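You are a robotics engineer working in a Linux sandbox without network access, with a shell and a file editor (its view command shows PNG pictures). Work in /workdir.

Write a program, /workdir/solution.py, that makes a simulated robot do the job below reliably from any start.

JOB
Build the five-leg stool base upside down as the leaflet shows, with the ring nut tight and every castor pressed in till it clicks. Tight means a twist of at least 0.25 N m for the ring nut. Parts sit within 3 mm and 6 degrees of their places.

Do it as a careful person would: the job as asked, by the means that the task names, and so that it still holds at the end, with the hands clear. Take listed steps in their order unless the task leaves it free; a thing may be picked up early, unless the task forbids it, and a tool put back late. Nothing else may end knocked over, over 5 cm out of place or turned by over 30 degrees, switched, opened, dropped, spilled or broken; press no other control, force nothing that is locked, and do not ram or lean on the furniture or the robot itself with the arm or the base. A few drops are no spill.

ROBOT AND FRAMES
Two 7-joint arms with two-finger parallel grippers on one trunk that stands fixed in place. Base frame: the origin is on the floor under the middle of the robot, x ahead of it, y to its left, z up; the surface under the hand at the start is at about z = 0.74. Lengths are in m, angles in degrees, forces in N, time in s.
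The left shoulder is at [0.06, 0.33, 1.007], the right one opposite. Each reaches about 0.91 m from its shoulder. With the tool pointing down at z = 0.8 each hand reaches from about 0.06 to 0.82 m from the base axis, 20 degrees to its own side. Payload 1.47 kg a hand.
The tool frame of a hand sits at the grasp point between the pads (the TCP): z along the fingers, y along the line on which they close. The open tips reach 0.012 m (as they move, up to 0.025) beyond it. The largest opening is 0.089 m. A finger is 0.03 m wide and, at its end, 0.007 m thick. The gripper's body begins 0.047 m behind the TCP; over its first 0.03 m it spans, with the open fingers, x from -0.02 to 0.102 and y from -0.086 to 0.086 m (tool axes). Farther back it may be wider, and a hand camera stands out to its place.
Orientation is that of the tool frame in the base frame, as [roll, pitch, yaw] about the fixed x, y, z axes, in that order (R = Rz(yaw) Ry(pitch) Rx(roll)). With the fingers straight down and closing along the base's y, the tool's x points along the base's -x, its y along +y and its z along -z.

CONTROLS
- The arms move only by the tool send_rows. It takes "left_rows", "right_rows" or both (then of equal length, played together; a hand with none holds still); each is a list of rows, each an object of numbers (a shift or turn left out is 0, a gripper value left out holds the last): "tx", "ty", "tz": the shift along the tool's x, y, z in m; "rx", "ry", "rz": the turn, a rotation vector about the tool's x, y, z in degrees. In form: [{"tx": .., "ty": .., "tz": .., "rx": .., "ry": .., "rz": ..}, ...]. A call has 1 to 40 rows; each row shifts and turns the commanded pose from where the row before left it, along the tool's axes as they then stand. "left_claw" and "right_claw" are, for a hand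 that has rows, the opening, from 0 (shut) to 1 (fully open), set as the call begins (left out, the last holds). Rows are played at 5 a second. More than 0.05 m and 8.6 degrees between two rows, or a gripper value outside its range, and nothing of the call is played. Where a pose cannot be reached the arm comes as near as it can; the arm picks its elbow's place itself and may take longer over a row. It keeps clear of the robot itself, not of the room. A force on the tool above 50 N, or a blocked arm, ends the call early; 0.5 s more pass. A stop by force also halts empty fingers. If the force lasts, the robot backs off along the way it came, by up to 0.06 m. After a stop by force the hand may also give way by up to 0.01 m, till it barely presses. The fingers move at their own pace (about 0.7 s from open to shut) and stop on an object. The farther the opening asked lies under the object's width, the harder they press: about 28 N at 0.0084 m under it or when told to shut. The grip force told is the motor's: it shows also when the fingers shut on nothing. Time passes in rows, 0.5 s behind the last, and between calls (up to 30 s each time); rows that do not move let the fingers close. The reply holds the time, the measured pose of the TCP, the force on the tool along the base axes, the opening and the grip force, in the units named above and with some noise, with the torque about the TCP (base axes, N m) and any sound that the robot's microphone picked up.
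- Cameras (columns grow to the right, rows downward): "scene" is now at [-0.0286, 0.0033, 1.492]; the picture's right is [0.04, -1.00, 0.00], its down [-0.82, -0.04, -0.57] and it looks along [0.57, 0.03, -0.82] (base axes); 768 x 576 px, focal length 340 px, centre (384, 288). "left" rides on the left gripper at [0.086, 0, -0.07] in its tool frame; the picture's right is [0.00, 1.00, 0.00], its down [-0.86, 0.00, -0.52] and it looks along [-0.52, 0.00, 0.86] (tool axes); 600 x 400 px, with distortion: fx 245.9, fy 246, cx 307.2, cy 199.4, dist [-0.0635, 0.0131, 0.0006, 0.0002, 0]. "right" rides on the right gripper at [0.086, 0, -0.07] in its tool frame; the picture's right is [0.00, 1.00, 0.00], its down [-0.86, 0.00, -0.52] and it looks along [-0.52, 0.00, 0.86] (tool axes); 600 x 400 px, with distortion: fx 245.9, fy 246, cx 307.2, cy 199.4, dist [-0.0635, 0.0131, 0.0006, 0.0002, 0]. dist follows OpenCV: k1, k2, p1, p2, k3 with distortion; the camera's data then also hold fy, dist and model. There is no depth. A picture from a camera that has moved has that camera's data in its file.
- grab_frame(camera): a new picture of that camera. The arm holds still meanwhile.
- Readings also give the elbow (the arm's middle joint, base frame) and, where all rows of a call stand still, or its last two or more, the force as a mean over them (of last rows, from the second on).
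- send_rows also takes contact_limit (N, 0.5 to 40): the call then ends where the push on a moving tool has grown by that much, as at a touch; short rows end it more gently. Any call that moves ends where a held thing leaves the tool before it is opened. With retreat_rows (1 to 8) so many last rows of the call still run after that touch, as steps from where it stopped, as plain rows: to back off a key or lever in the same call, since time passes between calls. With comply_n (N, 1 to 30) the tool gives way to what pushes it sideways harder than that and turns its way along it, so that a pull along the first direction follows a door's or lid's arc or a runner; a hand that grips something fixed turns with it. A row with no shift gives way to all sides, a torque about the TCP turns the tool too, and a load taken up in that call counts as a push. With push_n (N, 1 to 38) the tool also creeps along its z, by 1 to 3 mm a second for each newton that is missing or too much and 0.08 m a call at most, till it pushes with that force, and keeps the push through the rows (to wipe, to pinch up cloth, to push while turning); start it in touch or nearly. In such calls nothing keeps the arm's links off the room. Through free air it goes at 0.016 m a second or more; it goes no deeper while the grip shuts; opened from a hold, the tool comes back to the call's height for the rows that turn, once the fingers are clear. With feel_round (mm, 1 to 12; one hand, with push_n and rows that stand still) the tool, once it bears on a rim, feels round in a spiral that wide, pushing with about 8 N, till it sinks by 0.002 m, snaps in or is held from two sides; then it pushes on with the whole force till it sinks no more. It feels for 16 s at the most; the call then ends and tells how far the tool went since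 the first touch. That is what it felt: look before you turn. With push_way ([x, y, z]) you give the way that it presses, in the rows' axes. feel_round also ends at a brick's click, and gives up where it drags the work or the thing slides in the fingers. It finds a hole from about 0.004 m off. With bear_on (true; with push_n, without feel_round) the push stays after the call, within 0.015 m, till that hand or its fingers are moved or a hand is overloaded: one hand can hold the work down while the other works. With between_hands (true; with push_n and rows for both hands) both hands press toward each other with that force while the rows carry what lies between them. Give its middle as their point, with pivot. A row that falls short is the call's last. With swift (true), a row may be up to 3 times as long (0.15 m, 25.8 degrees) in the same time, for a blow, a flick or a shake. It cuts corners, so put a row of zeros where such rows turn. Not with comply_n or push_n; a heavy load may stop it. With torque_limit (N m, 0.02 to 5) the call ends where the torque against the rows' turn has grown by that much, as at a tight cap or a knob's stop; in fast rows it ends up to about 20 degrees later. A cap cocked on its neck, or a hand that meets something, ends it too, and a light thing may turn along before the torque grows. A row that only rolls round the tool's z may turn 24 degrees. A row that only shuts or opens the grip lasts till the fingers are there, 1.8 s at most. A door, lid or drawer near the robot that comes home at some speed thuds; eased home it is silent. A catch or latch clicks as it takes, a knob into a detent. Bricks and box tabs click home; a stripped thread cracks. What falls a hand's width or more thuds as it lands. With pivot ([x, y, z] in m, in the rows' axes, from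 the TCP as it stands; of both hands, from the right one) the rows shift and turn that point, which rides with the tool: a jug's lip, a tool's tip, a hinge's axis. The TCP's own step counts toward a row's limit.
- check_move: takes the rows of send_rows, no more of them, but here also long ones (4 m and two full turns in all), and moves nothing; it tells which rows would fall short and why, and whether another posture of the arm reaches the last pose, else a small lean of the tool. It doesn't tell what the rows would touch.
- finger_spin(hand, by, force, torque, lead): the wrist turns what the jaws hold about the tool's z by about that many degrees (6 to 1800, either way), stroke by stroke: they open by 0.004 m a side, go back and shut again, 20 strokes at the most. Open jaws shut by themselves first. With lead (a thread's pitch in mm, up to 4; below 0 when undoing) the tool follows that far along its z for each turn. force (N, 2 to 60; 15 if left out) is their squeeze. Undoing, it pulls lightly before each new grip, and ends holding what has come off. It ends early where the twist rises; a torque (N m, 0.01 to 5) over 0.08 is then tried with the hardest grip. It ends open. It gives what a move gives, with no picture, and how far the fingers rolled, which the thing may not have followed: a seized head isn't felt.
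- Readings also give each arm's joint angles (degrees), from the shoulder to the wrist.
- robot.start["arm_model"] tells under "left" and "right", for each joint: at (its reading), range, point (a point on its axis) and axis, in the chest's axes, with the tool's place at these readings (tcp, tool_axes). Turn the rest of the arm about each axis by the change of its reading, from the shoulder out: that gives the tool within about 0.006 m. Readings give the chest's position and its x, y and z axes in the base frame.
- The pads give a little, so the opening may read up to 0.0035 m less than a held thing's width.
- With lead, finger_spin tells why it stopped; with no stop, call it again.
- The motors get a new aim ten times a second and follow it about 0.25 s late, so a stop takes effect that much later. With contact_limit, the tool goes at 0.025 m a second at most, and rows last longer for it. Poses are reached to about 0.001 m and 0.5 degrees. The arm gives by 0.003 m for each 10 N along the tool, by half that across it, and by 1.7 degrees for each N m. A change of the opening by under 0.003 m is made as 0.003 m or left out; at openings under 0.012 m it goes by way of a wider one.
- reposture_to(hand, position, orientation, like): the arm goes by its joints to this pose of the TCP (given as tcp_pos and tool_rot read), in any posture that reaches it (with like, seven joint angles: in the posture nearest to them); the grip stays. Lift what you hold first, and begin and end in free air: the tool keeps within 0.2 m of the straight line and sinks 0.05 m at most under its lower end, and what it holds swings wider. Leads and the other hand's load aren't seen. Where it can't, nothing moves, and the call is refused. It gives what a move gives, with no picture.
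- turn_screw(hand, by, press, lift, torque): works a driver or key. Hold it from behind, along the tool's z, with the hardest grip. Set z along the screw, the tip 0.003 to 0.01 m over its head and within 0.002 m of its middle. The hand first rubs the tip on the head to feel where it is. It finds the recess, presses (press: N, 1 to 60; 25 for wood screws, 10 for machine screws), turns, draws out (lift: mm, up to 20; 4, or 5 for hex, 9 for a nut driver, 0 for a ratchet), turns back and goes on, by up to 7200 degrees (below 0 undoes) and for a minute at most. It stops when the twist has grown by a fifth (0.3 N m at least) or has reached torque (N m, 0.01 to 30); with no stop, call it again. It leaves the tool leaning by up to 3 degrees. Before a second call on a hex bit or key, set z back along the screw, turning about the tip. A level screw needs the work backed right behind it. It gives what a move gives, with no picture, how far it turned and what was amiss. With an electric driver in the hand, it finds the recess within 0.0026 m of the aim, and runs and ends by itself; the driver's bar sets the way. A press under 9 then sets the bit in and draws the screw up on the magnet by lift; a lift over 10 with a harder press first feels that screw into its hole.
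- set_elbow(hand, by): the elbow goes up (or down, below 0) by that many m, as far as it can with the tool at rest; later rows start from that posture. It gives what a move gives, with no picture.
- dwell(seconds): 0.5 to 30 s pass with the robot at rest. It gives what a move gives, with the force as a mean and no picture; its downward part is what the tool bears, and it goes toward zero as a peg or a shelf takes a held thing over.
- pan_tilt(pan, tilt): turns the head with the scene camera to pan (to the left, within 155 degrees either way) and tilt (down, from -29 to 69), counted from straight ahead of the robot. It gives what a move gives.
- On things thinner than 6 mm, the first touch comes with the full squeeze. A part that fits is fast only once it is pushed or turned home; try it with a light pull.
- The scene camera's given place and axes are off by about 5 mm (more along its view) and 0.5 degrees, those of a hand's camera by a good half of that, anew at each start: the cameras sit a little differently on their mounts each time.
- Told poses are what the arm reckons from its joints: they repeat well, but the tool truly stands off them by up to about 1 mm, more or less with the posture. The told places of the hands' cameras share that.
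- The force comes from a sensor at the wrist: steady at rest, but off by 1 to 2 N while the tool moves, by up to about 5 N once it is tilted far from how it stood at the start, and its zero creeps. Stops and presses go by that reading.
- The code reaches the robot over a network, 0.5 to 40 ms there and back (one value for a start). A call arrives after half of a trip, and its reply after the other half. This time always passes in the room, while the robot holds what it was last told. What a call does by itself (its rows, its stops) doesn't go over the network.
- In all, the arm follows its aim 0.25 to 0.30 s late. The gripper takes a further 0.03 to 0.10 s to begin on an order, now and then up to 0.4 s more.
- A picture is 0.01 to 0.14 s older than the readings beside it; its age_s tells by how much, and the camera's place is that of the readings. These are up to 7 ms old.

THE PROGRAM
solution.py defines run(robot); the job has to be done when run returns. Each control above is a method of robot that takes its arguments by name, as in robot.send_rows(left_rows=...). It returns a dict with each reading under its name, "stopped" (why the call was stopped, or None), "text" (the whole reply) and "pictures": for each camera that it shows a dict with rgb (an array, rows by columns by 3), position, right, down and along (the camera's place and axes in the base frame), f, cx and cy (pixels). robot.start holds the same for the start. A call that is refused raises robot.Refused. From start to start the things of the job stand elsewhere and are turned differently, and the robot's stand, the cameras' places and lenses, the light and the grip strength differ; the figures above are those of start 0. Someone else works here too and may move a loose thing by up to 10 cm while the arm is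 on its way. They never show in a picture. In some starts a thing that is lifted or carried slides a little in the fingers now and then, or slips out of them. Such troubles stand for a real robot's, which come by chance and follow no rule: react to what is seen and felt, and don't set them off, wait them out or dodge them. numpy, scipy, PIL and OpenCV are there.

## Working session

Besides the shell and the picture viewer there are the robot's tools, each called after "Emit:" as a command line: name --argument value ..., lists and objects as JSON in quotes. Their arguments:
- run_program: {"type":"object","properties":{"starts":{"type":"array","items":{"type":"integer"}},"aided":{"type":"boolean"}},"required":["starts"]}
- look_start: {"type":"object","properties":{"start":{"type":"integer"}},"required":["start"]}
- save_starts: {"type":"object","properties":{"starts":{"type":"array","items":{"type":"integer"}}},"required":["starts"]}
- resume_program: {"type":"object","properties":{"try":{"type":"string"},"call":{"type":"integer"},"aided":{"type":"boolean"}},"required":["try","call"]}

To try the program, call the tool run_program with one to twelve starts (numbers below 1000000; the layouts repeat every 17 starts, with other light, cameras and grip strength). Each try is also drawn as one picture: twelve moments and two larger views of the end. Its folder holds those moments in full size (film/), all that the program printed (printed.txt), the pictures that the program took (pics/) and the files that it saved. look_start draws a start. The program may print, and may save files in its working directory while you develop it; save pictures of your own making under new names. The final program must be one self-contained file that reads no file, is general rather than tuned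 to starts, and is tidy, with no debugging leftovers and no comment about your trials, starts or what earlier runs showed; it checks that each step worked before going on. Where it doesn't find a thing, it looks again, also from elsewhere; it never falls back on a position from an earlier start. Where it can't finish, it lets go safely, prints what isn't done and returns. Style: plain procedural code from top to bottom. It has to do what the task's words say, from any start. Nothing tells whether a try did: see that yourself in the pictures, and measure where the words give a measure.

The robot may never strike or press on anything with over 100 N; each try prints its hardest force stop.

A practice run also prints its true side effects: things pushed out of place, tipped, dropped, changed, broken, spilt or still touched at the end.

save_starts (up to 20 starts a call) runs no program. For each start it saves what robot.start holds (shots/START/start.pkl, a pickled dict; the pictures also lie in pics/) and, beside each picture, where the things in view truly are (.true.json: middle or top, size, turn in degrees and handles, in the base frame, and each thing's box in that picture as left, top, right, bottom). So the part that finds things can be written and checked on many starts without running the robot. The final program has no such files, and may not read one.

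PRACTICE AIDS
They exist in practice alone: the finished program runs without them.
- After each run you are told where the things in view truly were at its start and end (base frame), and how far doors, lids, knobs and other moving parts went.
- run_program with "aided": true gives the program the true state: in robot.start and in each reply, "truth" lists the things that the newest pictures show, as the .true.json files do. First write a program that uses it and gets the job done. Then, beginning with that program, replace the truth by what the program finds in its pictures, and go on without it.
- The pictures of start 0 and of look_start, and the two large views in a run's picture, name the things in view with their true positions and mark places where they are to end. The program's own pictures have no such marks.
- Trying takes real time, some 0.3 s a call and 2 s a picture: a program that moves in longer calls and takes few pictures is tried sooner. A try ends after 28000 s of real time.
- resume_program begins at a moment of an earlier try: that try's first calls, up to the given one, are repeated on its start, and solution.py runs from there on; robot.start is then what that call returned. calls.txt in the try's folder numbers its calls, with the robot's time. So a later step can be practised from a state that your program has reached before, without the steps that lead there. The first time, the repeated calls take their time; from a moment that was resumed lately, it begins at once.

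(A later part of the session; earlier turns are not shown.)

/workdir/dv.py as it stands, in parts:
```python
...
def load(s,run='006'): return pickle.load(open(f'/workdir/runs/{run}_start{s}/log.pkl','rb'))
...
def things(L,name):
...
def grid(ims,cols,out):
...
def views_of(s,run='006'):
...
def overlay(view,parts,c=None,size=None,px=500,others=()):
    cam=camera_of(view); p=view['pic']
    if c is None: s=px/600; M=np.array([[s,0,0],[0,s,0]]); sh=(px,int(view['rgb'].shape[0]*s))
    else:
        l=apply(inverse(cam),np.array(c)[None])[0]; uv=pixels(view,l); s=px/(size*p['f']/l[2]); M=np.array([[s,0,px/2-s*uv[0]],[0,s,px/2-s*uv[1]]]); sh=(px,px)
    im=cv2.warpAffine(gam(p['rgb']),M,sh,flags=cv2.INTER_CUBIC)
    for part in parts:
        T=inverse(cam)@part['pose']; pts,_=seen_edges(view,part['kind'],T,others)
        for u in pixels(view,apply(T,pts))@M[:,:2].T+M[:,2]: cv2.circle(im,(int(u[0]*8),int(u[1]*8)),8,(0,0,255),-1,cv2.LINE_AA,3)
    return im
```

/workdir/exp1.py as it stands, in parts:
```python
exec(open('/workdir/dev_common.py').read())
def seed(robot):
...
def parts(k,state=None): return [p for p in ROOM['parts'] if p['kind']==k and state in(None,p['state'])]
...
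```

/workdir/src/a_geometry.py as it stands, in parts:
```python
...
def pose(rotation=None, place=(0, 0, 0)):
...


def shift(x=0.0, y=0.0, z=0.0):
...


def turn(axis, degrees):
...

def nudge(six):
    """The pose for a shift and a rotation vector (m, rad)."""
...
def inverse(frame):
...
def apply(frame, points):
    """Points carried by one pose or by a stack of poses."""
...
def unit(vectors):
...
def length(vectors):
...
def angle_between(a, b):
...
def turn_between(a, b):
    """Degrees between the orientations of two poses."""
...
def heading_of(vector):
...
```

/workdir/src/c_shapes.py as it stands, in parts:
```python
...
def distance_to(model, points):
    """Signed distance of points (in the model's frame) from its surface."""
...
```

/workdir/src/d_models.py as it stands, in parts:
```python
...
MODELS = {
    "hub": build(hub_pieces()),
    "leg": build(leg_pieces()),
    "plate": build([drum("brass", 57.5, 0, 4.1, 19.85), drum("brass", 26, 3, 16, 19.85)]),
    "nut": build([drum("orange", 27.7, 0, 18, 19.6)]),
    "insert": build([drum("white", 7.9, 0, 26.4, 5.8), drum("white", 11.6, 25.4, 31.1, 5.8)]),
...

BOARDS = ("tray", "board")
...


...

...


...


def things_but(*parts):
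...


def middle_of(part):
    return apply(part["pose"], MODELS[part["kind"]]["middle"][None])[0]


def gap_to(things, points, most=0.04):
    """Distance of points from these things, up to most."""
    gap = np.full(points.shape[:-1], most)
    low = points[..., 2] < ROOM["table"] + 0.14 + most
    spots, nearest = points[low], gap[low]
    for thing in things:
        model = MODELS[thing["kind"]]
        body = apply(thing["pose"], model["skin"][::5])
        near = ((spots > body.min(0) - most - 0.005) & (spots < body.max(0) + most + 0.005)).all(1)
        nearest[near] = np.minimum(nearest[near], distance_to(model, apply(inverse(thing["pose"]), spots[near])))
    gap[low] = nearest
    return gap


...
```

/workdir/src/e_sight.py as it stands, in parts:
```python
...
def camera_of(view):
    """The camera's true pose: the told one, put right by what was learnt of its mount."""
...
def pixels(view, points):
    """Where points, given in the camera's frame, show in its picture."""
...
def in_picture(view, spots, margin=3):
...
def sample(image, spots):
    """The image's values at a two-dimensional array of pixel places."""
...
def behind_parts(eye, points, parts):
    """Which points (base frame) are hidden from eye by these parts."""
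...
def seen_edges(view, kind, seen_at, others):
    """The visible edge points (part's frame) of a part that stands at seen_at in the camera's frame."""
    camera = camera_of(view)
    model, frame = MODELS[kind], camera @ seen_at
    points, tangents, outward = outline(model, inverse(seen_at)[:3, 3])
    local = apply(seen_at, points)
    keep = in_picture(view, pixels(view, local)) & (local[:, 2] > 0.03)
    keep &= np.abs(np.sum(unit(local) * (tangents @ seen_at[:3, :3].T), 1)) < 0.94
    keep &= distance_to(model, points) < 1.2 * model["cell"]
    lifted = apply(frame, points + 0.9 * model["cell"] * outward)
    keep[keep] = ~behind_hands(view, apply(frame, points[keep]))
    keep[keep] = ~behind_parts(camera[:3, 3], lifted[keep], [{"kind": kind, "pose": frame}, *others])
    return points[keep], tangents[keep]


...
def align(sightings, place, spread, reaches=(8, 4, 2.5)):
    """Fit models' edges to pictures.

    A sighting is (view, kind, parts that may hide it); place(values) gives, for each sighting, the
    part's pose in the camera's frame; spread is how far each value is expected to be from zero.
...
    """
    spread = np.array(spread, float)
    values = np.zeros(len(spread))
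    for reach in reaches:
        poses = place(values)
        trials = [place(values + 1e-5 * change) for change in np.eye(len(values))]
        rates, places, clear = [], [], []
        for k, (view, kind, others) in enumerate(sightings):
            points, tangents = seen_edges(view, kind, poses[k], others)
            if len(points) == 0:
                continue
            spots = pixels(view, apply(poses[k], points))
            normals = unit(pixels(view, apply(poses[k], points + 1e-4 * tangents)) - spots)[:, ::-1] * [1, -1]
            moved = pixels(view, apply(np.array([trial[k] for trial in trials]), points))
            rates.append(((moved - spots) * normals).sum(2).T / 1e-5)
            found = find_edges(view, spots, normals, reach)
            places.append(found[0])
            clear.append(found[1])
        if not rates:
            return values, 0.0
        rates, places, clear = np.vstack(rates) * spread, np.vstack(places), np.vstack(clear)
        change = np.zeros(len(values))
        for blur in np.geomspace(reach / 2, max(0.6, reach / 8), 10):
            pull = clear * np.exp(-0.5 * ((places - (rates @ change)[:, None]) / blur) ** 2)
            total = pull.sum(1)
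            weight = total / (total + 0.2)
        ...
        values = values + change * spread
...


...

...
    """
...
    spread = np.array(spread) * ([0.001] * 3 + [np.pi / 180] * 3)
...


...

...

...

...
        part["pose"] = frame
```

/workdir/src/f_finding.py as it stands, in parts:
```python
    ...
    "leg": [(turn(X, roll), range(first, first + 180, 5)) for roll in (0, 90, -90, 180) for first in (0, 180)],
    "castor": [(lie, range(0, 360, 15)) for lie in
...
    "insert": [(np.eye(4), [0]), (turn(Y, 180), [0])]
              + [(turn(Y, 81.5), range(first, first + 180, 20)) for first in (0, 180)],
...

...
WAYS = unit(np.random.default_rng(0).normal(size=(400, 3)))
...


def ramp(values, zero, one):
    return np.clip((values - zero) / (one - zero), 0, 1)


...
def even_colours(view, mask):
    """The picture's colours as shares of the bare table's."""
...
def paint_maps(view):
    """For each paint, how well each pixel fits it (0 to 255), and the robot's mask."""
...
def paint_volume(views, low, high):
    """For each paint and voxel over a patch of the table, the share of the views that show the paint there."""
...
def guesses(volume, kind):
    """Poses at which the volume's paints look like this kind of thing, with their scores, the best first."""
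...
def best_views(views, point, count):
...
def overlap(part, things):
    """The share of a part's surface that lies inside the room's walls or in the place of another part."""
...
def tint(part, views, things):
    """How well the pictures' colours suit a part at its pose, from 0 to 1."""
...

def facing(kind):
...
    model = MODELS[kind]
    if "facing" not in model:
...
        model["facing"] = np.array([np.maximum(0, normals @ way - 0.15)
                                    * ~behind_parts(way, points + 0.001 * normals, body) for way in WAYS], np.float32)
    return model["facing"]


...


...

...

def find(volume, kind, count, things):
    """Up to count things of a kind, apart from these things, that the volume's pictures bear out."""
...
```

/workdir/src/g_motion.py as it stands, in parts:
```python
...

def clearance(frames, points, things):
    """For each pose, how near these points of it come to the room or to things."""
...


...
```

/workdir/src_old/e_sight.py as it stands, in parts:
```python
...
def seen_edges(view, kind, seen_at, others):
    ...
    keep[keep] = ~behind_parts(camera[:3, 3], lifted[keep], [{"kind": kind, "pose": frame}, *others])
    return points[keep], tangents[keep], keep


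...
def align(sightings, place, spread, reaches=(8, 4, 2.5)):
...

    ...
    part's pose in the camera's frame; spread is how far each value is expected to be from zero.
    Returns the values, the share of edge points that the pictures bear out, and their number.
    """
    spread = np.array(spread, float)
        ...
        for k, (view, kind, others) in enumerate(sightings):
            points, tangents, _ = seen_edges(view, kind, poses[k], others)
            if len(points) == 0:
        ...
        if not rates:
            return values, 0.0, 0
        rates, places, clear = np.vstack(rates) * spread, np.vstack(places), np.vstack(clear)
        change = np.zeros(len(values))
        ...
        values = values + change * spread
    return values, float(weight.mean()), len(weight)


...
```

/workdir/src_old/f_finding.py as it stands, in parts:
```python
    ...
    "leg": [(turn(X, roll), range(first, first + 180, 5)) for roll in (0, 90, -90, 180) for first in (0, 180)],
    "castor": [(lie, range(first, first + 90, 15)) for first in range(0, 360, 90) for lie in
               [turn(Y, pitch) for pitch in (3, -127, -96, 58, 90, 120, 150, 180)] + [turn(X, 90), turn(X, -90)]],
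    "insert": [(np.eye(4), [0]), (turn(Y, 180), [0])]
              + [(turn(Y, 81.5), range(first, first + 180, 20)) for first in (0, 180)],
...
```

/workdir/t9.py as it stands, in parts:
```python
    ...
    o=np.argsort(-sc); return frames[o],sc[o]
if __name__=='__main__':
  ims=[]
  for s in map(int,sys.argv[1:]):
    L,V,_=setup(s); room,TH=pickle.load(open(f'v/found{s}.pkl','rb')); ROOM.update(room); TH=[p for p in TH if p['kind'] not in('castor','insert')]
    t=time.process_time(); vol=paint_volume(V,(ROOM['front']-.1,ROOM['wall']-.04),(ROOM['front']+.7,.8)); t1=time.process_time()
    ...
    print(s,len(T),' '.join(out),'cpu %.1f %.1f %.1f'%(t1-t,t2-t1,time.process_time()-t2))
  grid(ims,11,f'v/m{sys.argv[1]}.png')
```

```bash
cd /workdir; cp -r src src_old; python3 - <<'E'
s=open('src/e_sight.py').read()
a=s.index('def refit(')
s=s[:a]+'''def refit(part, views, spread, reaches=(8, 4, 2.5), others=(), axes=None, riders=()):
    """A part's pose fitted to pictures, helped by the parts that ride on it.

    The spread is in mm and degrees, along axes or else the base's.
    """
    group = [part, *riders]
    middle = pose(axes, middle_of(group[-1]))
    pairs = [(view, member) for view in views for member in group]
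    cameras = np.array([inverse(camera_of(view)) @ middle for view, _ in pairs])
    members = np.array([inverse(middle) @ member["pose"] for _, member in pairs])
    sightings = [(view, member["kind"], without([*group, *others], member)) for view, member in pairs]
    spread = np.array(spread) * ([0.001] * 3 + [np.pi / 180] * 3)
    values, share = align(sightings, lambda values: cameras @ nudge(values) @ members, spread, reaches)
    return {"kind": part["kind"], "pose": middle @ nudge(values) @ members[0], "share": share}


def calibrate(views, parts):
    """Learn how each camera sits on its mount, from pictures of parts that lie flat."""
    cameras = list(ROBOT["mount"])
    pairs = [(view, k) for view in views for k in range(len(parts))]
    backs = np.array([inverse(camera_of(view)) for view, _ in pairs])

    def moved(values):
        mounts = np.array([nudge(six) for six in values[:18].reshape(-1, 6)])
        slides = [nudge([x, y, 0, 0, 0, yaw]) for x, y, yaw in values[18:].reshape(-1, 3)]
        return mounts, np.array([part["pose"] @ slide for part, slide in zip(parts, slides)])

    def place(values):
        mounts, poses = moved(values)
        return mounts[[cameras.index(view["camera"]) for view, _ in pairs]] @ backs @ poses[[k for _, k in pairs]]

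    sightings = [(view, parts[k]["kind"], without(ROOM["parts"], parts[k])) for view, k in pairs]
    spread = ([0.003] * 3 + [0.006] * 3) * len(cameras) + [0.003, 0.003, 0.02] * len(parts)
    mounts, poses = moved(align(sightings, place, spread, (8, 4, 2.5, 2.5))[0])
    for camera, mount in zip(cameras, mounts):
        ROBOT["mount"][camera] = ROBOT["mount"][camera] @ inverse(mount)
    for part, frame in zip(parts, poses):
        part["pose"] = frame
'''
s=s.replace('''    Returns the values, the share of edge points that the pictures bear out, and their number.
''','''    Returns the values and the share of edge points that the pictures bear out.
''').replace("return values, 0.0, 0\n","return values, 0.0\n").replace("return values, float(weight.mean()), len(weight)","return values, float(weight.sum() / max(len(weight), 25))")
s=s.replace("return points[keep], tangents[keep], keep","return points[keep], tangents[keep]").replace("points, tangents, _ = seen_edges","points, tangents = seen_edges")
open('src/e_sight.py','w').write(s)
for f in('dv.py','dev_common.py'):
    t=open(f).read().replace("pts,_,_=seen_edges","pts,_=seen_edges"); open(f,'w').write(t)

s=open('src/d_models.py').read()
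s+='''
BOARDS = ("tray", "board")
WHEEL = shift(0.0192, 0, 0.059)


# ---------------------------------------------------------------- the things on the table

def parts_of(*kinds, state=None):
    return [part for part in ROOM["parts"] if part["kind"] in kinds and state in (None, part["state"])]


def without(things, *parts):
    return [thing for thing in things if not any(thing is part for part in parts)]


def things_but(*parts):
    """Everything on the table, without these parts and what the hands hold."""
    return without(ROOM["parts"], *parts, *ROBOT["held"].values())


def middle_of(part):
    return apply(part["pose"], MODELS[part["kind"]]["middle"][None])[0]


def gap_to(things, points, most=0.04):
    """Distance of points from these things, up to most."""
    gap = np.full(points.shape[:-1], most)
    low = points[..., 2] < ROOM["table"] + 0.14 + most
    spots, nearest = points[low], gap[low]
    for thing in things:
        model = MODELS[thing["kind"]]
        body = apply(thing["pose"], model["skin"][::5])
        near = ((spots > body.min(0) - most - 0.005) & (spots < body.max(0) + most + 0.005)).all(1)
        nearest[near] = np.minimum(nearest[near], distance_to(model, apply(inverse(thing["pose"]), spots[near])))
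    gap[low] = nearest
    return gap


def floor_under(points):
    """The height of the table or the board under each point."""
    flat = points * [1, 1, 0] + (ROOM["table"] + 0.006) * Z
    return ROOM["table"] + 0.012 * (gap_to(parts_of(*BOARDS), flat, 0.002) < 0)


def grounded(kind, frames):
    """Poses lowered or raised till the thing touches the table or a board."""
    skin = apply(frames, MODELS[kind]["skin"][:600])
    result = frames.copy()
    result[..., 2, 3] += np.max(floor_under(skin) - skin[..., 2], -1)
    return result
'''
open('src/d_models.py','w').write(s)

s=open('src/g_motion.py').read()
a=s.index('def things_but'); b=s.index('def clearance'); s=s[:a]+s[b:]
open('src/g_motion.py','w').write(s)

s=open('src/f_finding.py').read()
s=s.replace('BOARDS = ("tray", "board")\n','')
s=s.replace('''    "castor": [(lie, range(first, first + 90, 15)) for first in range(0, 360, 90) for lie in
               [turn(Y, pitch) for pitch in (3, -127, -96, 58, 90, 120, 150, 180)] + [turn(X, 90), turn(X, -90)]],
''','''    "castor": [(lie, range(0, 360, 15)) for lie in
               [turn(Y, pitch) for pitch in (3, -127, -96, 70, 120, 170)] + [turn(X, 90), turn(X, -90)]],
''')
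a=s.index('def find(')
s=s[:a]+'''def facing(kind):
    """For each of the ways to look at a model, how much of each surface point shows."""
    model = MODELS[kind]
    if "facing" not in model:
        points, normals, body = model["skin"][:300], model["normals"][:300], [{"kind": kind, "pose": np.eye(4)}]
        model["facing"] = np.array([np.maximum(0, normals @ way - 0.15)
                                    * ~behind_parts(way, points + 0.001 * normals, body) for way in WAYS], np.float32)
    return model["facing"]


def castor_likeness(frames, shaded, count):
    """How well the light and dark of a castor at each pose matches the pictures."""
    model, total, area = MODELS["castor"], 0, 1
    base, gain = np.where(model["paints"][:count] == "black", [[0.26], [0.09]], [[0.55], [0.3]])
    want = np.log(base + gain * np.maximum(0, frames[:, 2, :3] @ model["normals"][:count].T)).astype(np.float32)
    for view, image in shaded:
        seen = (inverse(camera_of(view)) @ frames).astype(np.float32)
        way = -np.einsum("nij,ni->nj", seen[:, :3, :3], apply(seen, model["middle"][None])[:, 0])
        spots = pixels(view, apply(seen, model["skin"][:count].astype(np.float32)))
        shade, grey, free = np.moveaxis(sample(image, spots), -1, 0)
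        weight = facing("castor")[(way @ WAYS.T).argmax(1), :count] * free * in_picture(view, spots)
        size = weight.sum(1) + 1e-3
        weight /= size[:, None]
        a, b = (values - (weight * values).sum(1, keepdims=True) for values in (shade, want))
        pattern = (weight * a * b).sum(1) / np.sqrt(((weight * a * a).sum(1) + 0.01) * ((weight * b * b).sum(1) + 0.01))
        level = (weight * grey * np.exp(-0.5 * ((shade - want) / 0.3) ** 2)).sum(1)
        total, area = total + (pattern + level) / 2 * size, area + size
    return total / area


def jiggled(frames, distance, degrees, dice):
    """Castor poses shaken about their middles; every fourth is also spun about one of its axes."""
    spins = dice.normal(size=(len(frames), 3)) * degrees
    count = len(spins[1::4])
    spins[1::4] += np.eye(3)[dice.integers(0, 3, count)] * dice.uniform(-180, 180, (count, 1))
    moves = np.tile(np.eye(4), (len(frames), 1, 1))
    moves[:, :3, :3] = Rotation.from_rotvec(spins, degrees=True).as_matrix()
    moves[:, :3, 3] = dice.normal(size=(len(frames), 3)) * distance
    middle = shift(*MODELS["castor"]["middle"])
    return frames @ middle @ moves @ inverse(middle)


def castor_poses(frame, views):
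    """Up to three different poses near this one at which the pictures' shades look like a castor."""
    shaded, dice = [], np.random.default_rng(0)
    for view in views:
        mask = paint_maps(view)[1]
        red, green, blue = np.moveaxis(even_colours(view, mask), -1, 0)
        shaded.append((view, np.stack([np.log(green), ramp(blue / red, 0.72, 0.86), 1 - mask], -1).astype(np.float32)))
    frames = np.vstack([[frame] * 50, jiggled(np.array([frame] * 3000), 0.006, 150, dice)])
    scores = castor_likeness(frames, shaded, 100)
    for keep, tries, step in ((300, 8, 5), (200, 8, 4), (100, 12, 3), (50, 16, 2.5), (25, 16, 2), (12, 24, 1.5)):
        best = frames[np.argsort(-scores)[:keep]]
        frames = jiggled(np.repeat(best, tries, 0), step / 1000, 2.6 * step, dice)
        frames[::tries] = best
        scores = castor_likeness(frames, shaded, 100 if keep > 50 else 300).reshape(keep, tries)
        frames, scores = frames[tries * np.arange(keep) + scores.argmax(1)], scores.max(1)
    chosen = []
    for k in np.argsort(-scores):
        if scores[k] > 0.42 and all(turn_between(frames[k], earlier) > 12 for earlier in chosen):
            chosen.append(frames[k])
    return chosen[:3]


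def rolled(frame, degrees):
    """A castor's pose turned about its axle."""
    return frame @ WHEEL @ turn(Y, degrees) @ inverse(WHEEL)


def fit_castor(guess, views, things):
    """A castor's wheels are fitted first, then its stem: in a hole of the rack, or where it shows."""
    def best_of(frames, spread, reaches):
        fits = [refit({"kind": "castor", "pose": frame}, views, spread, reaches, things) for frame in frames]
        return max(fits, key=lambda fit: fit["share"], default={**guess, "share": 0})

    fit = best_of(castor_poses(guess["pose"], views), (3, 3, 3, 5, 5, 5), (6, 4, 2.5))
    if fit["share"] < 0.25:
        return fit
    frames = np.array([rolled(fit["pose"], degrees) for degrees in range(-70, 71)])
    for tray in parts_of("tray"):
        misses = length(frames[:, None, :3, 3] - apply(tray["pose"], RACK_HOLES)).min(1)
        if misses.min() < 0.008:
            return {**fit, "pose": frames[misses.argmin()], "firm": True}
    return best_of([best_of(frames[::10], (1, 1, 1, 3, 3, 3), (3, 2.5))["pose"]], (2, 2, 2, 3, 3, 3), (3, 2.5, 2.5))


def fit_other(guess, views, things):
    """A free fit, replaced by one that stands level if the pictures suit that as well."""
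    kind = guess["kind"]
    if kind in (*BOARDS, "hub"):
        return {**refit(guess, views, (8, 8, 0.1, 0.05, 0.05, 3), (10, 6, 4, 3, 2.5), things), "firm": True}
    fit = refit(guess, views, (4, 4, 5, 8, 8, 8), (10, 6, 4, 3, 2.5), things)
    if fit["share"] > 0.25 and angle_between(fit["pose"][:3, 2], Z) < 25:
        level = shift(*middle_of(fit)) @ turn(Z, heading_of(fit["pose"][:3, 0])) @ shift(*-MODELS[kind]["middle"])
        for frame, rise in ((grounded(kind, level), 0.1), (level, 2)):
            trial = refit({"kind": kind, "pose": frame}, views, (3, 3, rise, 0.05, 0.05, 2), (5, 3, 2.5), things)
            if trial["share"] > 0.88 * fit["share"]:
                return {**trial, "firm": True}
    return fit


def find(volume, kind, count, things):
    """Up to count things of a kind, apart from these things, that the volume's pictures bear out."""
    fits, tried = [], np.zeros((0, 3))
    least_share, least_tint, per_place = PROOF[kind]
    for _, frame in guesses(volume, kind):
        guess = {"kind": kind, "pose": frame}
        middle, taken = middle_of(guess), things + [fit for fit in fits if fit["share"] > least_share + 0.12]
        if len(tried) == per_place * (count + 4):
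            break
        if middle[0] < ROOM["front"] - 0.015 or np.sum(length(tried - middle) < 0.03) >= per_place:
            continue
        below = middle - np.arange(0, 0.08, 0.01)[:, None] * Z
        if overlap(guess, taken) > 0.3 or gap_to(without(taken, *parts_of(*BOARDS)), below).min() < 0:
            continue
        tried = np.vstack([tried, middle])
        views = best_views(volume["views"], middle, 5)
        fit = (fit_castor if kind == "castor" else fit_other)(guess, views, things)
        fit["tint"] = tint(fit, views, things)
        if fit["share"] > least_share and fit["tint"] > least_tint:
            fits.append(fit)
    found = []
    for fit in sorted(fits, key=lambda fit: -fit["share"] - 0.4 * fit["tint"]):
        if len(found) < count and overlap(fit, things + found) < 0.12:
            found.append({"firm": False, "state": "loose", **fit})
    return found
'''
s=s.replace('''

def ramp(''','''
# What a fit needs to count: its share of edges and its tint; and how many guesses are tried at one place.
PROOF = {"tray": (0.15, 0.3, 2), "board": (0.15, 0.3, 2), "hub": (0.25, 0, 2), "plate": (0.2, 0.6, 2),
         "nut": (0.25, 0.6, 2), "leg": (0.3, 0.4, 3), "castor": (0.3, 0.5, 1), "insert": (0.3, 0.25, 4)}
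WAYS = unit(np.random.default_rng(0).normal(size=(400, 3)))
RACK_HOLES = np.array([[0.084 * k - 0.182, -0.088, 0.015] for k in range(5)])


def ramp(''',1)
open('src/f_finding.py','w').write(s)
E
cat > t6.py <<'E'
exec(open('dv.py').read())
CAL=pickle.load(open('cal.pkl','rb'))
def setup(s,cal=True):
    L,V=views_of(s)
    if cal and s in CAL: ROBOT['mount'].update(CAL[s][1])
    p=things(L,'plate')[0]['centre']; ROOM.update(front=p[0]-.335,wall=p[1]-.293,parts=[]); ROOM['leaflet']=shift(2,0,0)
    return L,[v for v in V if v['tag']=='survey'],V
def six(T): return np.round(T[:3,3]*1000,1).tolist()+np.round(Rotation.from_matrix(T[:3,:3]).as_rotvec(degrees=True),2).tolist()
if __name__=='__main__':
  ims=[]; R={}
  for s in map(int,sys.argv[1:]):
    L,V,_=setup(s,False); t=time.process_time(); vol=paint_volume(V,(ROOM['front']-.1,ROOM['wall']-.04),(ROOM['front']+.7,.8))
    G=guesses(vol,'leaflet'); G=[g for g in G if g[1][0,3]>ROOM['front']+.35]; f=refit({'kind':'leaflet','pose':G[0][1]},V,(10,10,1,.2,1,3),(16,10,6,3)); ROOM['leaflet']=f['pose']
    print(s); TH=ROOM['parts']
    for k,n in dict(tray=1,board=1,hub=1,plate=1,nut=1,leg=5,castor=5,insert=5).items():
        if k=='castor':
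            calibrate(V,[p for p in TH if p['firm'] and p['kind']!='plate'])
            for h in HANDS: print('   mount',h,six(inverse(CAL[s][1][h])@ROBOT['mount'][h]))
        t1=time.process_time(); F=find(vol,k,n,list(TH)); T=[x['centre'] for x in things(L,k) if x['name'].endswith(k)]; TH+=F
        print('  ',k,len(T),' '.join('%.2f/%.2f%s(%.0f)'%(f['share'],f['tint'],'F'*f['firm'],min(99,1000*min([length(apply(f['pose'],(MODELS[k]['skin'].max(0)+MODELS[k]['skin'].min(0))[None]/2)[0]-c) for c in T],default=1))) for f in F),'cpu %.0f'%(time.process_time()-t1),end=';' if n==1 else '\n')
    for p in TH:
        if p['kind'] in('castor','insert','nut') and not p['firm']:
            im=overlay(best_views(V,middle_of(p),1)[0],[p],middle_of(p),.12,160); cv2.putText(im,f"{s} {p['share']:.2f}",(3,14),0,.5,(0,255,255)); ims.append(im)
    print('   cpu',round(time.process_time()-t,1)); R[s]=(dict(ROOM),TH); pickle.dump(R[s],open(f'v/found{s}.pkl','wb'))
  grid(ims,11,f'v/m{sys.argv[1]}.png')
E
export OMP_NUM_THREADS=1 OPENBLAS_NUM_THREADS=1; (python3 t6.py 0 2 3 5 7 > v/a.txt 2>&1 &) ; python3 t6.py 8 11 12 13 14 16 > v/b.txt 2>&1; cat v/a.txt v/b.txt
```

```text
0
   tray 0 0.26/0.85F(99) cpu 2;   board 0 0.43/0.66F(99) cpu 1;   hub 1 0.37/1.00F(6) cpu 2;   plate 1 0.50/0.73F(6) cpu 1;   nut 1 0.45/0.95F(3) cpu 1;   leg 5 0.34/0.91(14) 0.35/0.75F(5) 0.33/0.77F(4) 0.36/0.68F(5) 0.33/0.74F(3) cpu 4
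   mount left [-1.0, -0.0, 1.2, -0.18, 0.08, -0.03]
   mount right [0.3, 0.3, 0.9, -0.08, -0.13, 0.03]
   castor 3 0.64/0.68F(6) 0.61/0.72F(1) 0.59/0.72F(99) 0.60/0.59F(84) 0.48/0.84(2) cpu 9
   insert 5 0.66/0.76F(2) 0.68/0.63F(2) 0.67/0.66F(2) 0.66/0.65F(2) 0.63/0.68F(1) cpu 3
   cpu 26.0
2
   tray 0 0.22/0.87F(99) cpu 2;   board 0 0.46/0.74F(99) cpu 1;   hub 1 0.38/1.00F(1) cpu 2;   plate 1 0.39/0.75(17) cpu 1;   nut 1 0.31/0.89F(6) cpu 1;   leg 5 0.55/0.95(5) 0.50/0.89F(5) 0.54/0.80F(6) 0.50/0.73F(4) 0.47/0.78F(4) cpu 4
   mount left [-1.3, -0.3, 3.1, 0.01, 0.27, -0.06]
   mount right [-0.0, -0.9, 1.6, -0.27, -0.05, -0.08]
   castor 4 0.58/0.78F(1) 0.59/0.66F(1) 0.47/0.93(99) 0.52/0.73(2) 0.51/0.75(2) cpu 13
   insert 5 0.66/0.71F(2) 0.68/0.63F(2) 0.56/0.54(1) 0.38/0.78(99) 0.44/0.54(4) cpu 3
   cpu 29.7
3
   tray 0 0.38/0.90F(99) cpu 2;   board 0 0.33/0.73F(99) cpu 1;   hub 1 0.42/1.00F(2) cpu 2;   plate 1 0.64/0.90(10) cpu 2;   nut 1 0.67/1.00(1) cpu 1;   leg 5 0.43/0.89F(4) 0.36/0.95F(3) 0.38/0.83F(3) 0.33/0.93F(8) 0.39/0.76F(2) cpu 4
   mount left [-0.6, 0.0, 0.6, -0.07, 0.07, -0.02]
   mount right [-0.3, 0.5, 0.7, -0.03, 0.15, -0.25]
   castor 4 0.59/0.65F(1) 0.60/0.62F(1) 0.59/0.61F(1) 0.46/0.93(99) 0.49/0.66(2) cpu 10
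   insert 5 0.66/0.66F(1) 0.62/0.68F(1) 0.64/0.63F(1) 0.57/0.69F(1) 0.63/0.47F(1) cpu 2
   cpu 26.7
5
   tray 0 0.38/0.88F(99) cpu 2;   board 0 0.37/0.79F(99) cpu 1;   hub 1 0.45/1.00F(2) cpu 2;   plate 1 0.63/0.97F(1) cpu 2;   nut 1 0.64/0.97F(0) cpu 1;   leg 5 0.42/0.97(4) 0.35/0.88F(4) 0.39/0.69F(2) 0.34/0.74F(2) 0.31/0.78F(3) cpu 4
   mount left [-0.4, -0.4, 1.6, -0.22, 0.02, 0.19]
   mount right [-1.9, 0.5, 1.5, -0.06, 0.01, 0.19]
   castor 4 0.57/0.71F(84) 0.59/0.65F(1) 0.50/0.83(1) 0.56/0.62F(1) 0.43/0.93(8) cpu 12
   insert 5 0.65/0.75F(1) 0.67/0.64F(1) 0.64/0.71F(1) 0.60/0.77F(1) 0.61/0.71F(1) cpu 3
   cpu 29.9
7
   tray 0 0.28/0.90F(99) cpu 2;   board 0 0.42/0.83F(99) cpu 1;   hub 1 0.51/1.00F(2) cpu 2;   plate 1 0.43/0.88(16) cpu 1;   nut 1 0.46/0.91F(2) cpu 1;   leg 5 0.39/0.95(15) 0.36/0.90F(4) 0.38/0.82F(3) 0.38/0.63F(1) cpu 4
   mount left [0.1, 0.3, 1.2, -0.13, -0.2, 0.19]
   mount right [-0.5, -1.1, 0.7, -0.15, -0.11, 0.28]
   castor 3 0.57/0.80F(5) 0.58/0.76F(5) 0.51/0.85(1) 0.55/0.73F(85) 0.47/0.85(99) cpu 10
   insert 5 0.60/0.75F(1) 0.63/0.66F(1) 0.65/0.58F(1) 0.60/0.61F(1) 0.64/0.46F(1) cpu 3
   cpu 27.1
8
   tray 0 0.18/0.88F(99) cpu 2;   board 0 0.49/0.67F(99) cpu 1;   hub 1 0.35/1.00F(7) cpu 2;   plate 1 0.37/0.76(19) cpu 1;   nut 1 0.31/0.77F(4) cpu 1;   leg 5 0.50/0.76F(1) 0.45/0.88F(1) 0.45/0.80F(1) 0.38/0.78(5) 0.39/0.74F(3) cpu 4
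   mount left [-0.7, 0.8, 0.7, -0.1, 0.07, 0.04]
   mount right [-0.3, 1.3, 1.0, 0.15, 0.02, 0.01]
   castor 5 0.54/0.88(2) 0.51/0.92(3) 0.61/0.64(1) 0.58/0.51F(9) 0.56/0.55(12) cpu 13
   insert 5 0.66/0.64F(3) 0.66/0.61F(2) 0.63/0.67F(2) 0.64/0.54F(2) 0.57/0.63F(2) cpu 2
   cpu 31.0
11
   tray 0 0.21/0.87F(99) cpu 2;   board 0 0.46/0.74F(99) cpu 1;   hub 1 0.42/1.00F(2) cpu 2;   plate 1 0.40/0.85F(8) cpu 1;   nut 1 0.39/0.79F(4) cpu 1;   leg 5 0.55/0.85F(7) 0.50/0.94F(6) 0.56/0.76F(7) 0.59/0.58F(3) cpu 4
   mount left [-2.2, -0.5, 2.7, 0.04, 0.3, 0.15]
   mount right [-0.4, 0.3, 1.1, 0.01, 0.11, 0.05]
   castor 3 0.45/0.90(99) 0.43/0.52(1) cpu 9
   insert 5 0.58/0.84F(1) 0.65/0.66F(1) 0.62/0.68F(1) 0.61/0.70F(1) 0.60/0.65F(1) cpu 2
   cpu 26.3
12
   tray 0 0.32/0.88F(99) cpu 2;   board 0 0.30/0.76F(99) cpu 1;   hub 1 0.36/1.00F(3) cpu 2;   plate 1 0.59/0.84F(2) cpu 2;   nut 1 0.59/0.96F(1) cpu 1;   leg 5 0.37/0.97(10) 0.41/0.86(1) 0.38/0.93F(13) 0.33/0.87F(2) 0.39/0.70F(12) cpu 4
   mount left [-1.3, 0.2, 4.4, -0.03, 0.43, 0.11]
   mount right [1.0, 1.8, 1.0, -0.07, -0.2, -0.09]
   castor 3 0.53/0.84(71) 0.56/0.71F(1) 0.48/0.83(99) 0.48/0.82(2) 0.51/0.71(3) cpu 13
   insert 5 0.67/0.63F(1) 0.63/0.60F(1) 0.63/0.58F(1) 0.57/0.63F(1) 0.61/0.52F(1) cpu 3
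   cpu 31.3
13
   tray 0 0.24/0.81F(99) cpu 2;   board 0 0.51/0.71F(99) cpu 1;   hub 1 0.45/1.00F(5) cpu 2;   plate 1 0.50/0.69(14) cpu 2;   nut 1 0.51/0.88F(6) cpu 1;   leg 5 0.58/0.95(2) 0.48/0.83F(1) 0.46/0.74F(2) 0.42/0.78F(6) 0.38/0.73F(4) cpu 4
   mount left [0.5, 0.4, 0.8, -0.02, -0.23, -0.06]
   mount right [-0.7, -0.8, 0.9, -0.19, 0.12, 0.03]
   castor 3 0.58/0.77F(5) 0.60/0.70F(1) 0.51/0.89(99) 0.53/0.76(1) 0.60/0.56F(85) cpu 11
   insert 5 0.62/0.77F(1) 0.64/0.63F(1) 0.64/0.62F(1) 0.63/0.64F(1) 0.63/0.62F(1) cpu 3
   cpu 29.1
14
   tray 0 0.20/0.86F(99) cpu 2;   board 0 0.27/0.71F(99) cpu 1;   hub 1 0.34/1.00F(2) cpu 2;   plate 1 0.58/0.80F(8) cpu 2;   nut 1 0.51/0.96(7) cpu 1;   leg 5 0.44/0.98(11) 0.47/0.87F(9) 0.47/0.86F(7) 0.45/0.81F(10) 0.41/0.82F(13) cpu 5
   mount left [-4.9, -2.6, 6.6, -0.1, 0.77, 0.13]
   mount right [-2.2, -0.9, -0.0, 0.04, 0.07, -0.08]
   castor 4 0.57/0.82F(6) 0.58/0.76F(6) 0.57/0.78F(1) 0.48/0.96(2) 0.44/0.90(99) cpu 10
   insert 5 0.63/0.66F(1) 0.59/0.67F(1) 0.66/0.48F(1) 0.64/0.43F(1) 0.65/0.38F(1) cpu 3
   cpu 28.6
16
   tray 0 0.28/0.86F(99) cpu 2;   board 0 0.41/0.64F(99) cpu 1;   hub 1 0.36/1.00F(5) cpu 2;   plate 1 0.46/0.75(12) cpu 2;   nut 1 0.52/0.91F(1) cpu 1;   leg 5 0.36/0.89F(4) 0.33/0.76F(4) 0.34/0.71(7) 0.34/0.67(9) 0.32/0.71F(6) cpu 4
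   mount left [0.5, 0.0, 1.1, -0.01, -0.08, -0.14]
   mount right [1.1, 1.5, 0.9, 0.16, -0.06, -0.12]
   castor 3 0.60/0.74F(6) 0.55/0.74F(6) 0.49/0.88(99) 0.56/0.64(95) 0.50/0.77(1) cpu 11
   insert 5 0.66/0.70F(2) 0.65/0.67F(2) 0.63/0.65F(3) 0.67/0.55F(1) 0.62/0.44F(2) cpu 2
   cpu 29.1
```

```bash
cd /workdir; python3 - <<'E'
s=open('src/f_finding.py').read()
s=s.replace('''        middle, taken = middle_of(guess), things + [fit for fit in fits if fit["share"] > least_share + 0.12]
        if len(tried) == per_place * (count + 4):
            break
''','''        middle, sure = middle_of(guess), [fit for fit in fits if fit["share"] > least_share + 0.12]
        if len(tried) == per_place * (count + 3) + 10 or (len(sure) >= count and len(tried) > count + 1):
            break
''').replace('''        if overlap(guess, taken) > 0.3 or gap_to(without(taken, *parts_of(*BOARDS)), below).min() < 0:
''','''        if overlap(guess, things + sure) > 0.3 or gap_to(without(things + sure, *parts_of(*BOARDS)), below).min() < 0:
''')
s=s.replace('''        if fit["share"] > least_share and fit["tint"] > least_tint:
''','''        if fit["share"] > least_share and fit["tint"] > least_tint and overlap(fit, things + sure) < 0.12:
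''')
open('src/f_finding.py','w').write(s)
s=open('t6.py').read()
s=s.replace("L,V,_=setup(s,False)","L,V,ALL=setup(s,False)").replace("    print(s); TH=ROOM['parts']\n","""    print(s); TH=ROOM['parts']; hub=find(vol,'hub',1,[]); HV=[v for v in ALL if v['tag']=='hub']; calibrate(HV+V,hub); print(len(HV),[six(inverse(CAL[s][1][h])@ROBOT['mount'][h]) for h in HANDS])
    V=V+HV; vol=paint_volume(V,(ROOM['front']-.1,ROOM['wall']-.04),(ROOM['front']+.7,.8))
""").replace("if k=='castor':","if 0:")
open('t6.py','w').write(s)
E
export OMP_NUM_THREADS=1 OPENBLAS_NUM_THREADS=1; (python3 t6.py 0 2 3 5 7 > v/a.txt 2>&1 &) ; python3 t6.py 8 11 12 13 14 16 > v/b.txt 2>&1; cat v/a.txt v/b.txt | sed 's/ cpu [0-9]*;//g; s/tray 0//; s/board 0//'
```

```text
0
8 [[0.5, -1.4, 0.1, -0.38, -0.18, 0.08], [-0.3, -0.3, -0.1, -0.09, 0.06, -0.08]]
    0.39/0.86F(99)    0.53/0.67F(99)   hub 1 0.56/1.00F(1)   plate 1 0.61/0.72(12)   nut 1 0.63/0.97F(1)   leg 5 0.54/0.95F(1) 0.59/0.74F(1) 0.55/0.79F(1) 0.52/0.81F(1) 0.50/0.83F(2) cpu 2
   castor 3 0.61/0.68F(6) 0.57/0.73F(99) 0.57/0.71F(5) 0.60/0.60F(83) 0.42/0.83(4) cpu 8
   insert 5 0.64/0.63F(2) 0.59/0.72F(3) 0.60/0.64F(2) 0.58/0.62F(2) 0.52/0.67F(1) cpu 1
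   cpu 21.3
2
8 [[0.4, -1.2, 0.6, -0.27, -0.13, -0.06], [-0.5, -0.7, 0.5, -0.12, 0.14, -0.2]]
    0.37/0.87F(99)    0.57/0.75F(99)   hub 1 0.65/1.00F(1)   plate 1 0.59/0.77F(1)   nut 1 0.66/0.99(1)   leg 5 0.56/0.95(2) 0.55/0.88F(1) 0.58/0.78F(1) 0.57/0.78F(0) 0.56/0.72F(1) cpu 2
   castor 4 0.57/0.76F(6) 0.57/0.66F(2) 0.43/0.93(99) 0.47/0.73(4) 0.46/0.73(2) cpu 12
   insert 5 0.60/0.61F(2) 0.56/0.67F(2) 0.54/0.53(5) 0.45/0.53(2) 0.39/0.51(99) cpu 3
   cpu 28.2
3
7 [[0.5, -0.5, -0.1, -0.17, -0.17, -0.05], [-1.1, -0.9, 0.1, -0.26, 0.3, -0.27]]
    0.39/0.90F(99)    0.45/0.73F(99)   hub 1 0.63/1.00F(1)   plate 1 0.65/0.91F(1)   nut 1 0.69/0.99(1)   leg 5 0.54/0.90F(1) 0.54/0.84F(1) 0.55/0.77F(2) 0.48/0.94F(1) 0.46/0.97F(1) cpu 2
   castor 4 0.58/0.65F(1) 0.57/0.63F(1) 0.58/0.61F(0) 0.45/0.92(99) 0.47/0.65(3) cpu 9
   insert 5 0.62/0.66F(1) 0.62/0.62F(1) 0.59/0.67F(1) 0.61/0.47F(1) 0.46/0.74F(2) cpu 1
   cpu 23.1
5
5 [[0.2, -1.7, 0.8, -0.38, -0.06, 0.22], [0.1, -0.2, 1.3, -0.09, -0.05, 0.13]]
    0.33/0.89F(99)    0.57/0.79F(99)   hub 1 0.60/1.00F(2)   plate 1 0.51/0.97F(2)   nut 1 0.54/0.95F(1)   leg 5 0.53/0.95F(3) 0.51/0.98(3) 0.57/0.77F(1) 0.51/0.86F(2) 0.56/0.72F(2) cpu 2
   castor 4 0.52/0.63F(5) 0.49/0.68F(85) 0.42/0.80(3) 0.37/0.91(7) 0.49/0.57F(4) cpu 21
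   insert 5 0.54/0.71F(2) 0.53/0.70F(1) 0.51/0.61F(1) 0.49/0.66F(2) 0.45/0.67F(2) cpu 1
   cpu 33.3
7
5 [[1.4, -0.8, -0.1, -0.28, -0.38, 0.25], [-0.2, -0.5, -0.6, -0.17, 0.06, 0.26]]
    0.32/0.91F(99)    0.53/0.83F(99)   hub 1 0.62/1.00F(1)   plate 1 0.51/0.89(8)   nut 1 0.57/0.99F(0)   leg 5 0.54/0.97(2) 0.54/0.83F(1) 0.49/0.92F(1) 0.56/0.66F(1) cpu 5
   castor 3 0.49/0.78F(7) 0.49/0.73F(4) 0.47/0.70F(85) 0.41/0.84(2) 0.36/0.79(99) cpu 21
   insert 5 0.50/0.42F(5) 0.45/0.55F(1) 0.42/0.60F(1) 0.44/0.53F(1) 0.40/0.58(99) cpu 4
   cpu 39.5
8
8 [[0.6, -1.2, -0.1, -0.38, -0.19, 0.13], [-0.2, 0.2, 0.3, 0.03, 0.03, -0.04]]
    0.44/0.89F(99)    0.54/0.68F(99)   hub 1 0.67/1.00F(2)   plate 1 0.67/0.79F(1)   nut 1 0.67/0.98(2)   leg 5 0.55/0.89F(1) 0.58/0.77F(0) 0.55/0.82F(1) 0.57/0.78F(1) cpu 5
   castor 5 0.53/0.88(2) 0.50/0.91(3) 0.61/0.61(2) 0.57/0.57(2) 0.57/0.54(3) cpu 13
   insert 5 0.66/0.64F(3) 0.67/0.60F(1) 0.61/0.67F(2) 0.63/0.53F(2) 0.57/0.62F(1) cpu 1
   cpu 32.3
11
8 [[0.7, -0.2, -0.4, -0.11, -0.18, 0.08], [-1.0, 0.5, -0.2, 0.1, 0.27, -0.01]]
    0.30/0.88F(99)    0.62/0.74F(99)   hub 1 0.61/1.00F(1)   plate 1 0.63/0.84F(2)   nut 1 0.55/0.98F(1)   leg 5 0.55/0.94F(1) 0.56/0.84F(2) 0.58/0.78F(1) 0.51/0.94F(1) 0.60/0.59F(2) cpu 2
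   castor 3 0.45/0.91(99) 0.52/0.62F(5) 0.51/0.57F(80) 0.49/0.59F(2) 0.39/0.51(2) cpu 17
   insert 5 0.61/0.65F(1) 0.56/0.67F(1) 0.55/0.67F(1) 0.50/0.77F(2) 0.52/0.72F(1) cpu 1
   cpu 31.7
12
5 [[0.3, -1.4, 1.0, -0.29, -0.07, -0.05], [0.8, -0.8, 0.6, -0.24, -0.2, -0.16]]
    0.34/0.88F(99)    0.53/0.79F(99)   hub 1 0.63/1.00F(2)   plate 1 0.55/0.85F(2)   nut 1 0.61/0.96F(4)   leg 5 0.61/0.90F(2) 0.59/0.93F(3) 0.54/0.99(3) 0.60/0.69F(1) 0.52/0.84(4) cpu 2
   castor 3 0.50/0.83(71) 0.47/0.83(99) 0.46/0.82(5) 0.49/0.71(5) 0.48/0.68F(5) cpu 12
   insert 5 0.62/0.52F(3) 0.60/0.58F(2) 0.55/0.61F(2) 0.53/0.57F(2) 0.47/0.64F(1) cpu 1
   cpu 28.5
13
8 [[1.4, -0.5, 0.2, -0.13, -0.4, 0.02], [-1.1, -1.1, 0.3, -0.29, 0.3, 0.04]]
    0.40/0.82F(99)    0.56/0.70F(99)   hub 1 0.65/1.00F(1)   plate 1 0.62/0.71(9)   nut 1 0.62/0.98F(1)   leg 5 0.60/0.95(1) 0.62/0.83F(1) 0.63/0.76F(0) 0.58/0.76F(0) 0.54/0.82F(1) cpu 2
   castor 3 0.57/0.76F(5) 0.57/0.70F(2) 0.47/0.86(99) 0.51/0.76(1) 0.58/0.56F(85) cpu 9
   insert 5 0.61/0.64F(3) 0.59/0.62F(1) 0.58/0.59F(1) 0.53/0.69F(1) 0.54/0.61F(1) cpu 1
   cpu 23.0
14
5 [[0.1, -0.4, -0.2, -0.16, -0.02, -0.06], [-0.9, 0.3, -0.3, 0.05, 0.22, -0.02]]
    0.27/0.90F(99)    0.49/0.73F(99)   hub 1 0.63/1.00F(1)   plate 1 0.49/0.80F(4)   nut 1 0.48/0.96(3)   leg 5 0.55/0.93F(1) 0.58/0.82F(1) 0.53/0.93F(1) 0.53/0.89F(1) 0.48/0.98(1) cpu 2
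   castor 4 0.47/0.81F(8) 0.50/0.71F(7) 0.48/0.74F(9) 0.38/0.93(3) 0.33/0.82(99) cpu 26
   insert 5 0.47/0.63F(7) 0.39/0.46F(5) 0.40/0.41F(3) 0.43/0.31F(11) 0.38/0.33F(3) cpu 4
   cpu 48.9
16
5 [[0.9, -0.4, 0.5, -0.1, -0.25, -0.1], [0.6, -1.0, 0.1, -0.27, -0.15, -0.11]]
    0.34/0.86F(99)    0.59/0.65F(99)   hub 1 0.66/1.00F(1)   plate 1 0.60/0.75(11)   nut 1 0.67/0.97F(1)   leg 5 0.54/0.95F(1) 0.60/0.78F(1) 0.59/0.78F(1) 0.58/0.75F(1) 0.56/0.80F(2) cpu 3
   castor 3 0.47/0.88(99) 0.51/0.75F(8) 0.51/0.74F(7) 0.44/0.77(10) 0.48/0.63(95) cpu 16
   insert 5 0.57/0.65F(1) 0.54/0.67F(1) 0.55/0.59F(2) 0.56/0.50F(1) 0.54/0.42F(2) cpu 1
   cpu 35.2
```

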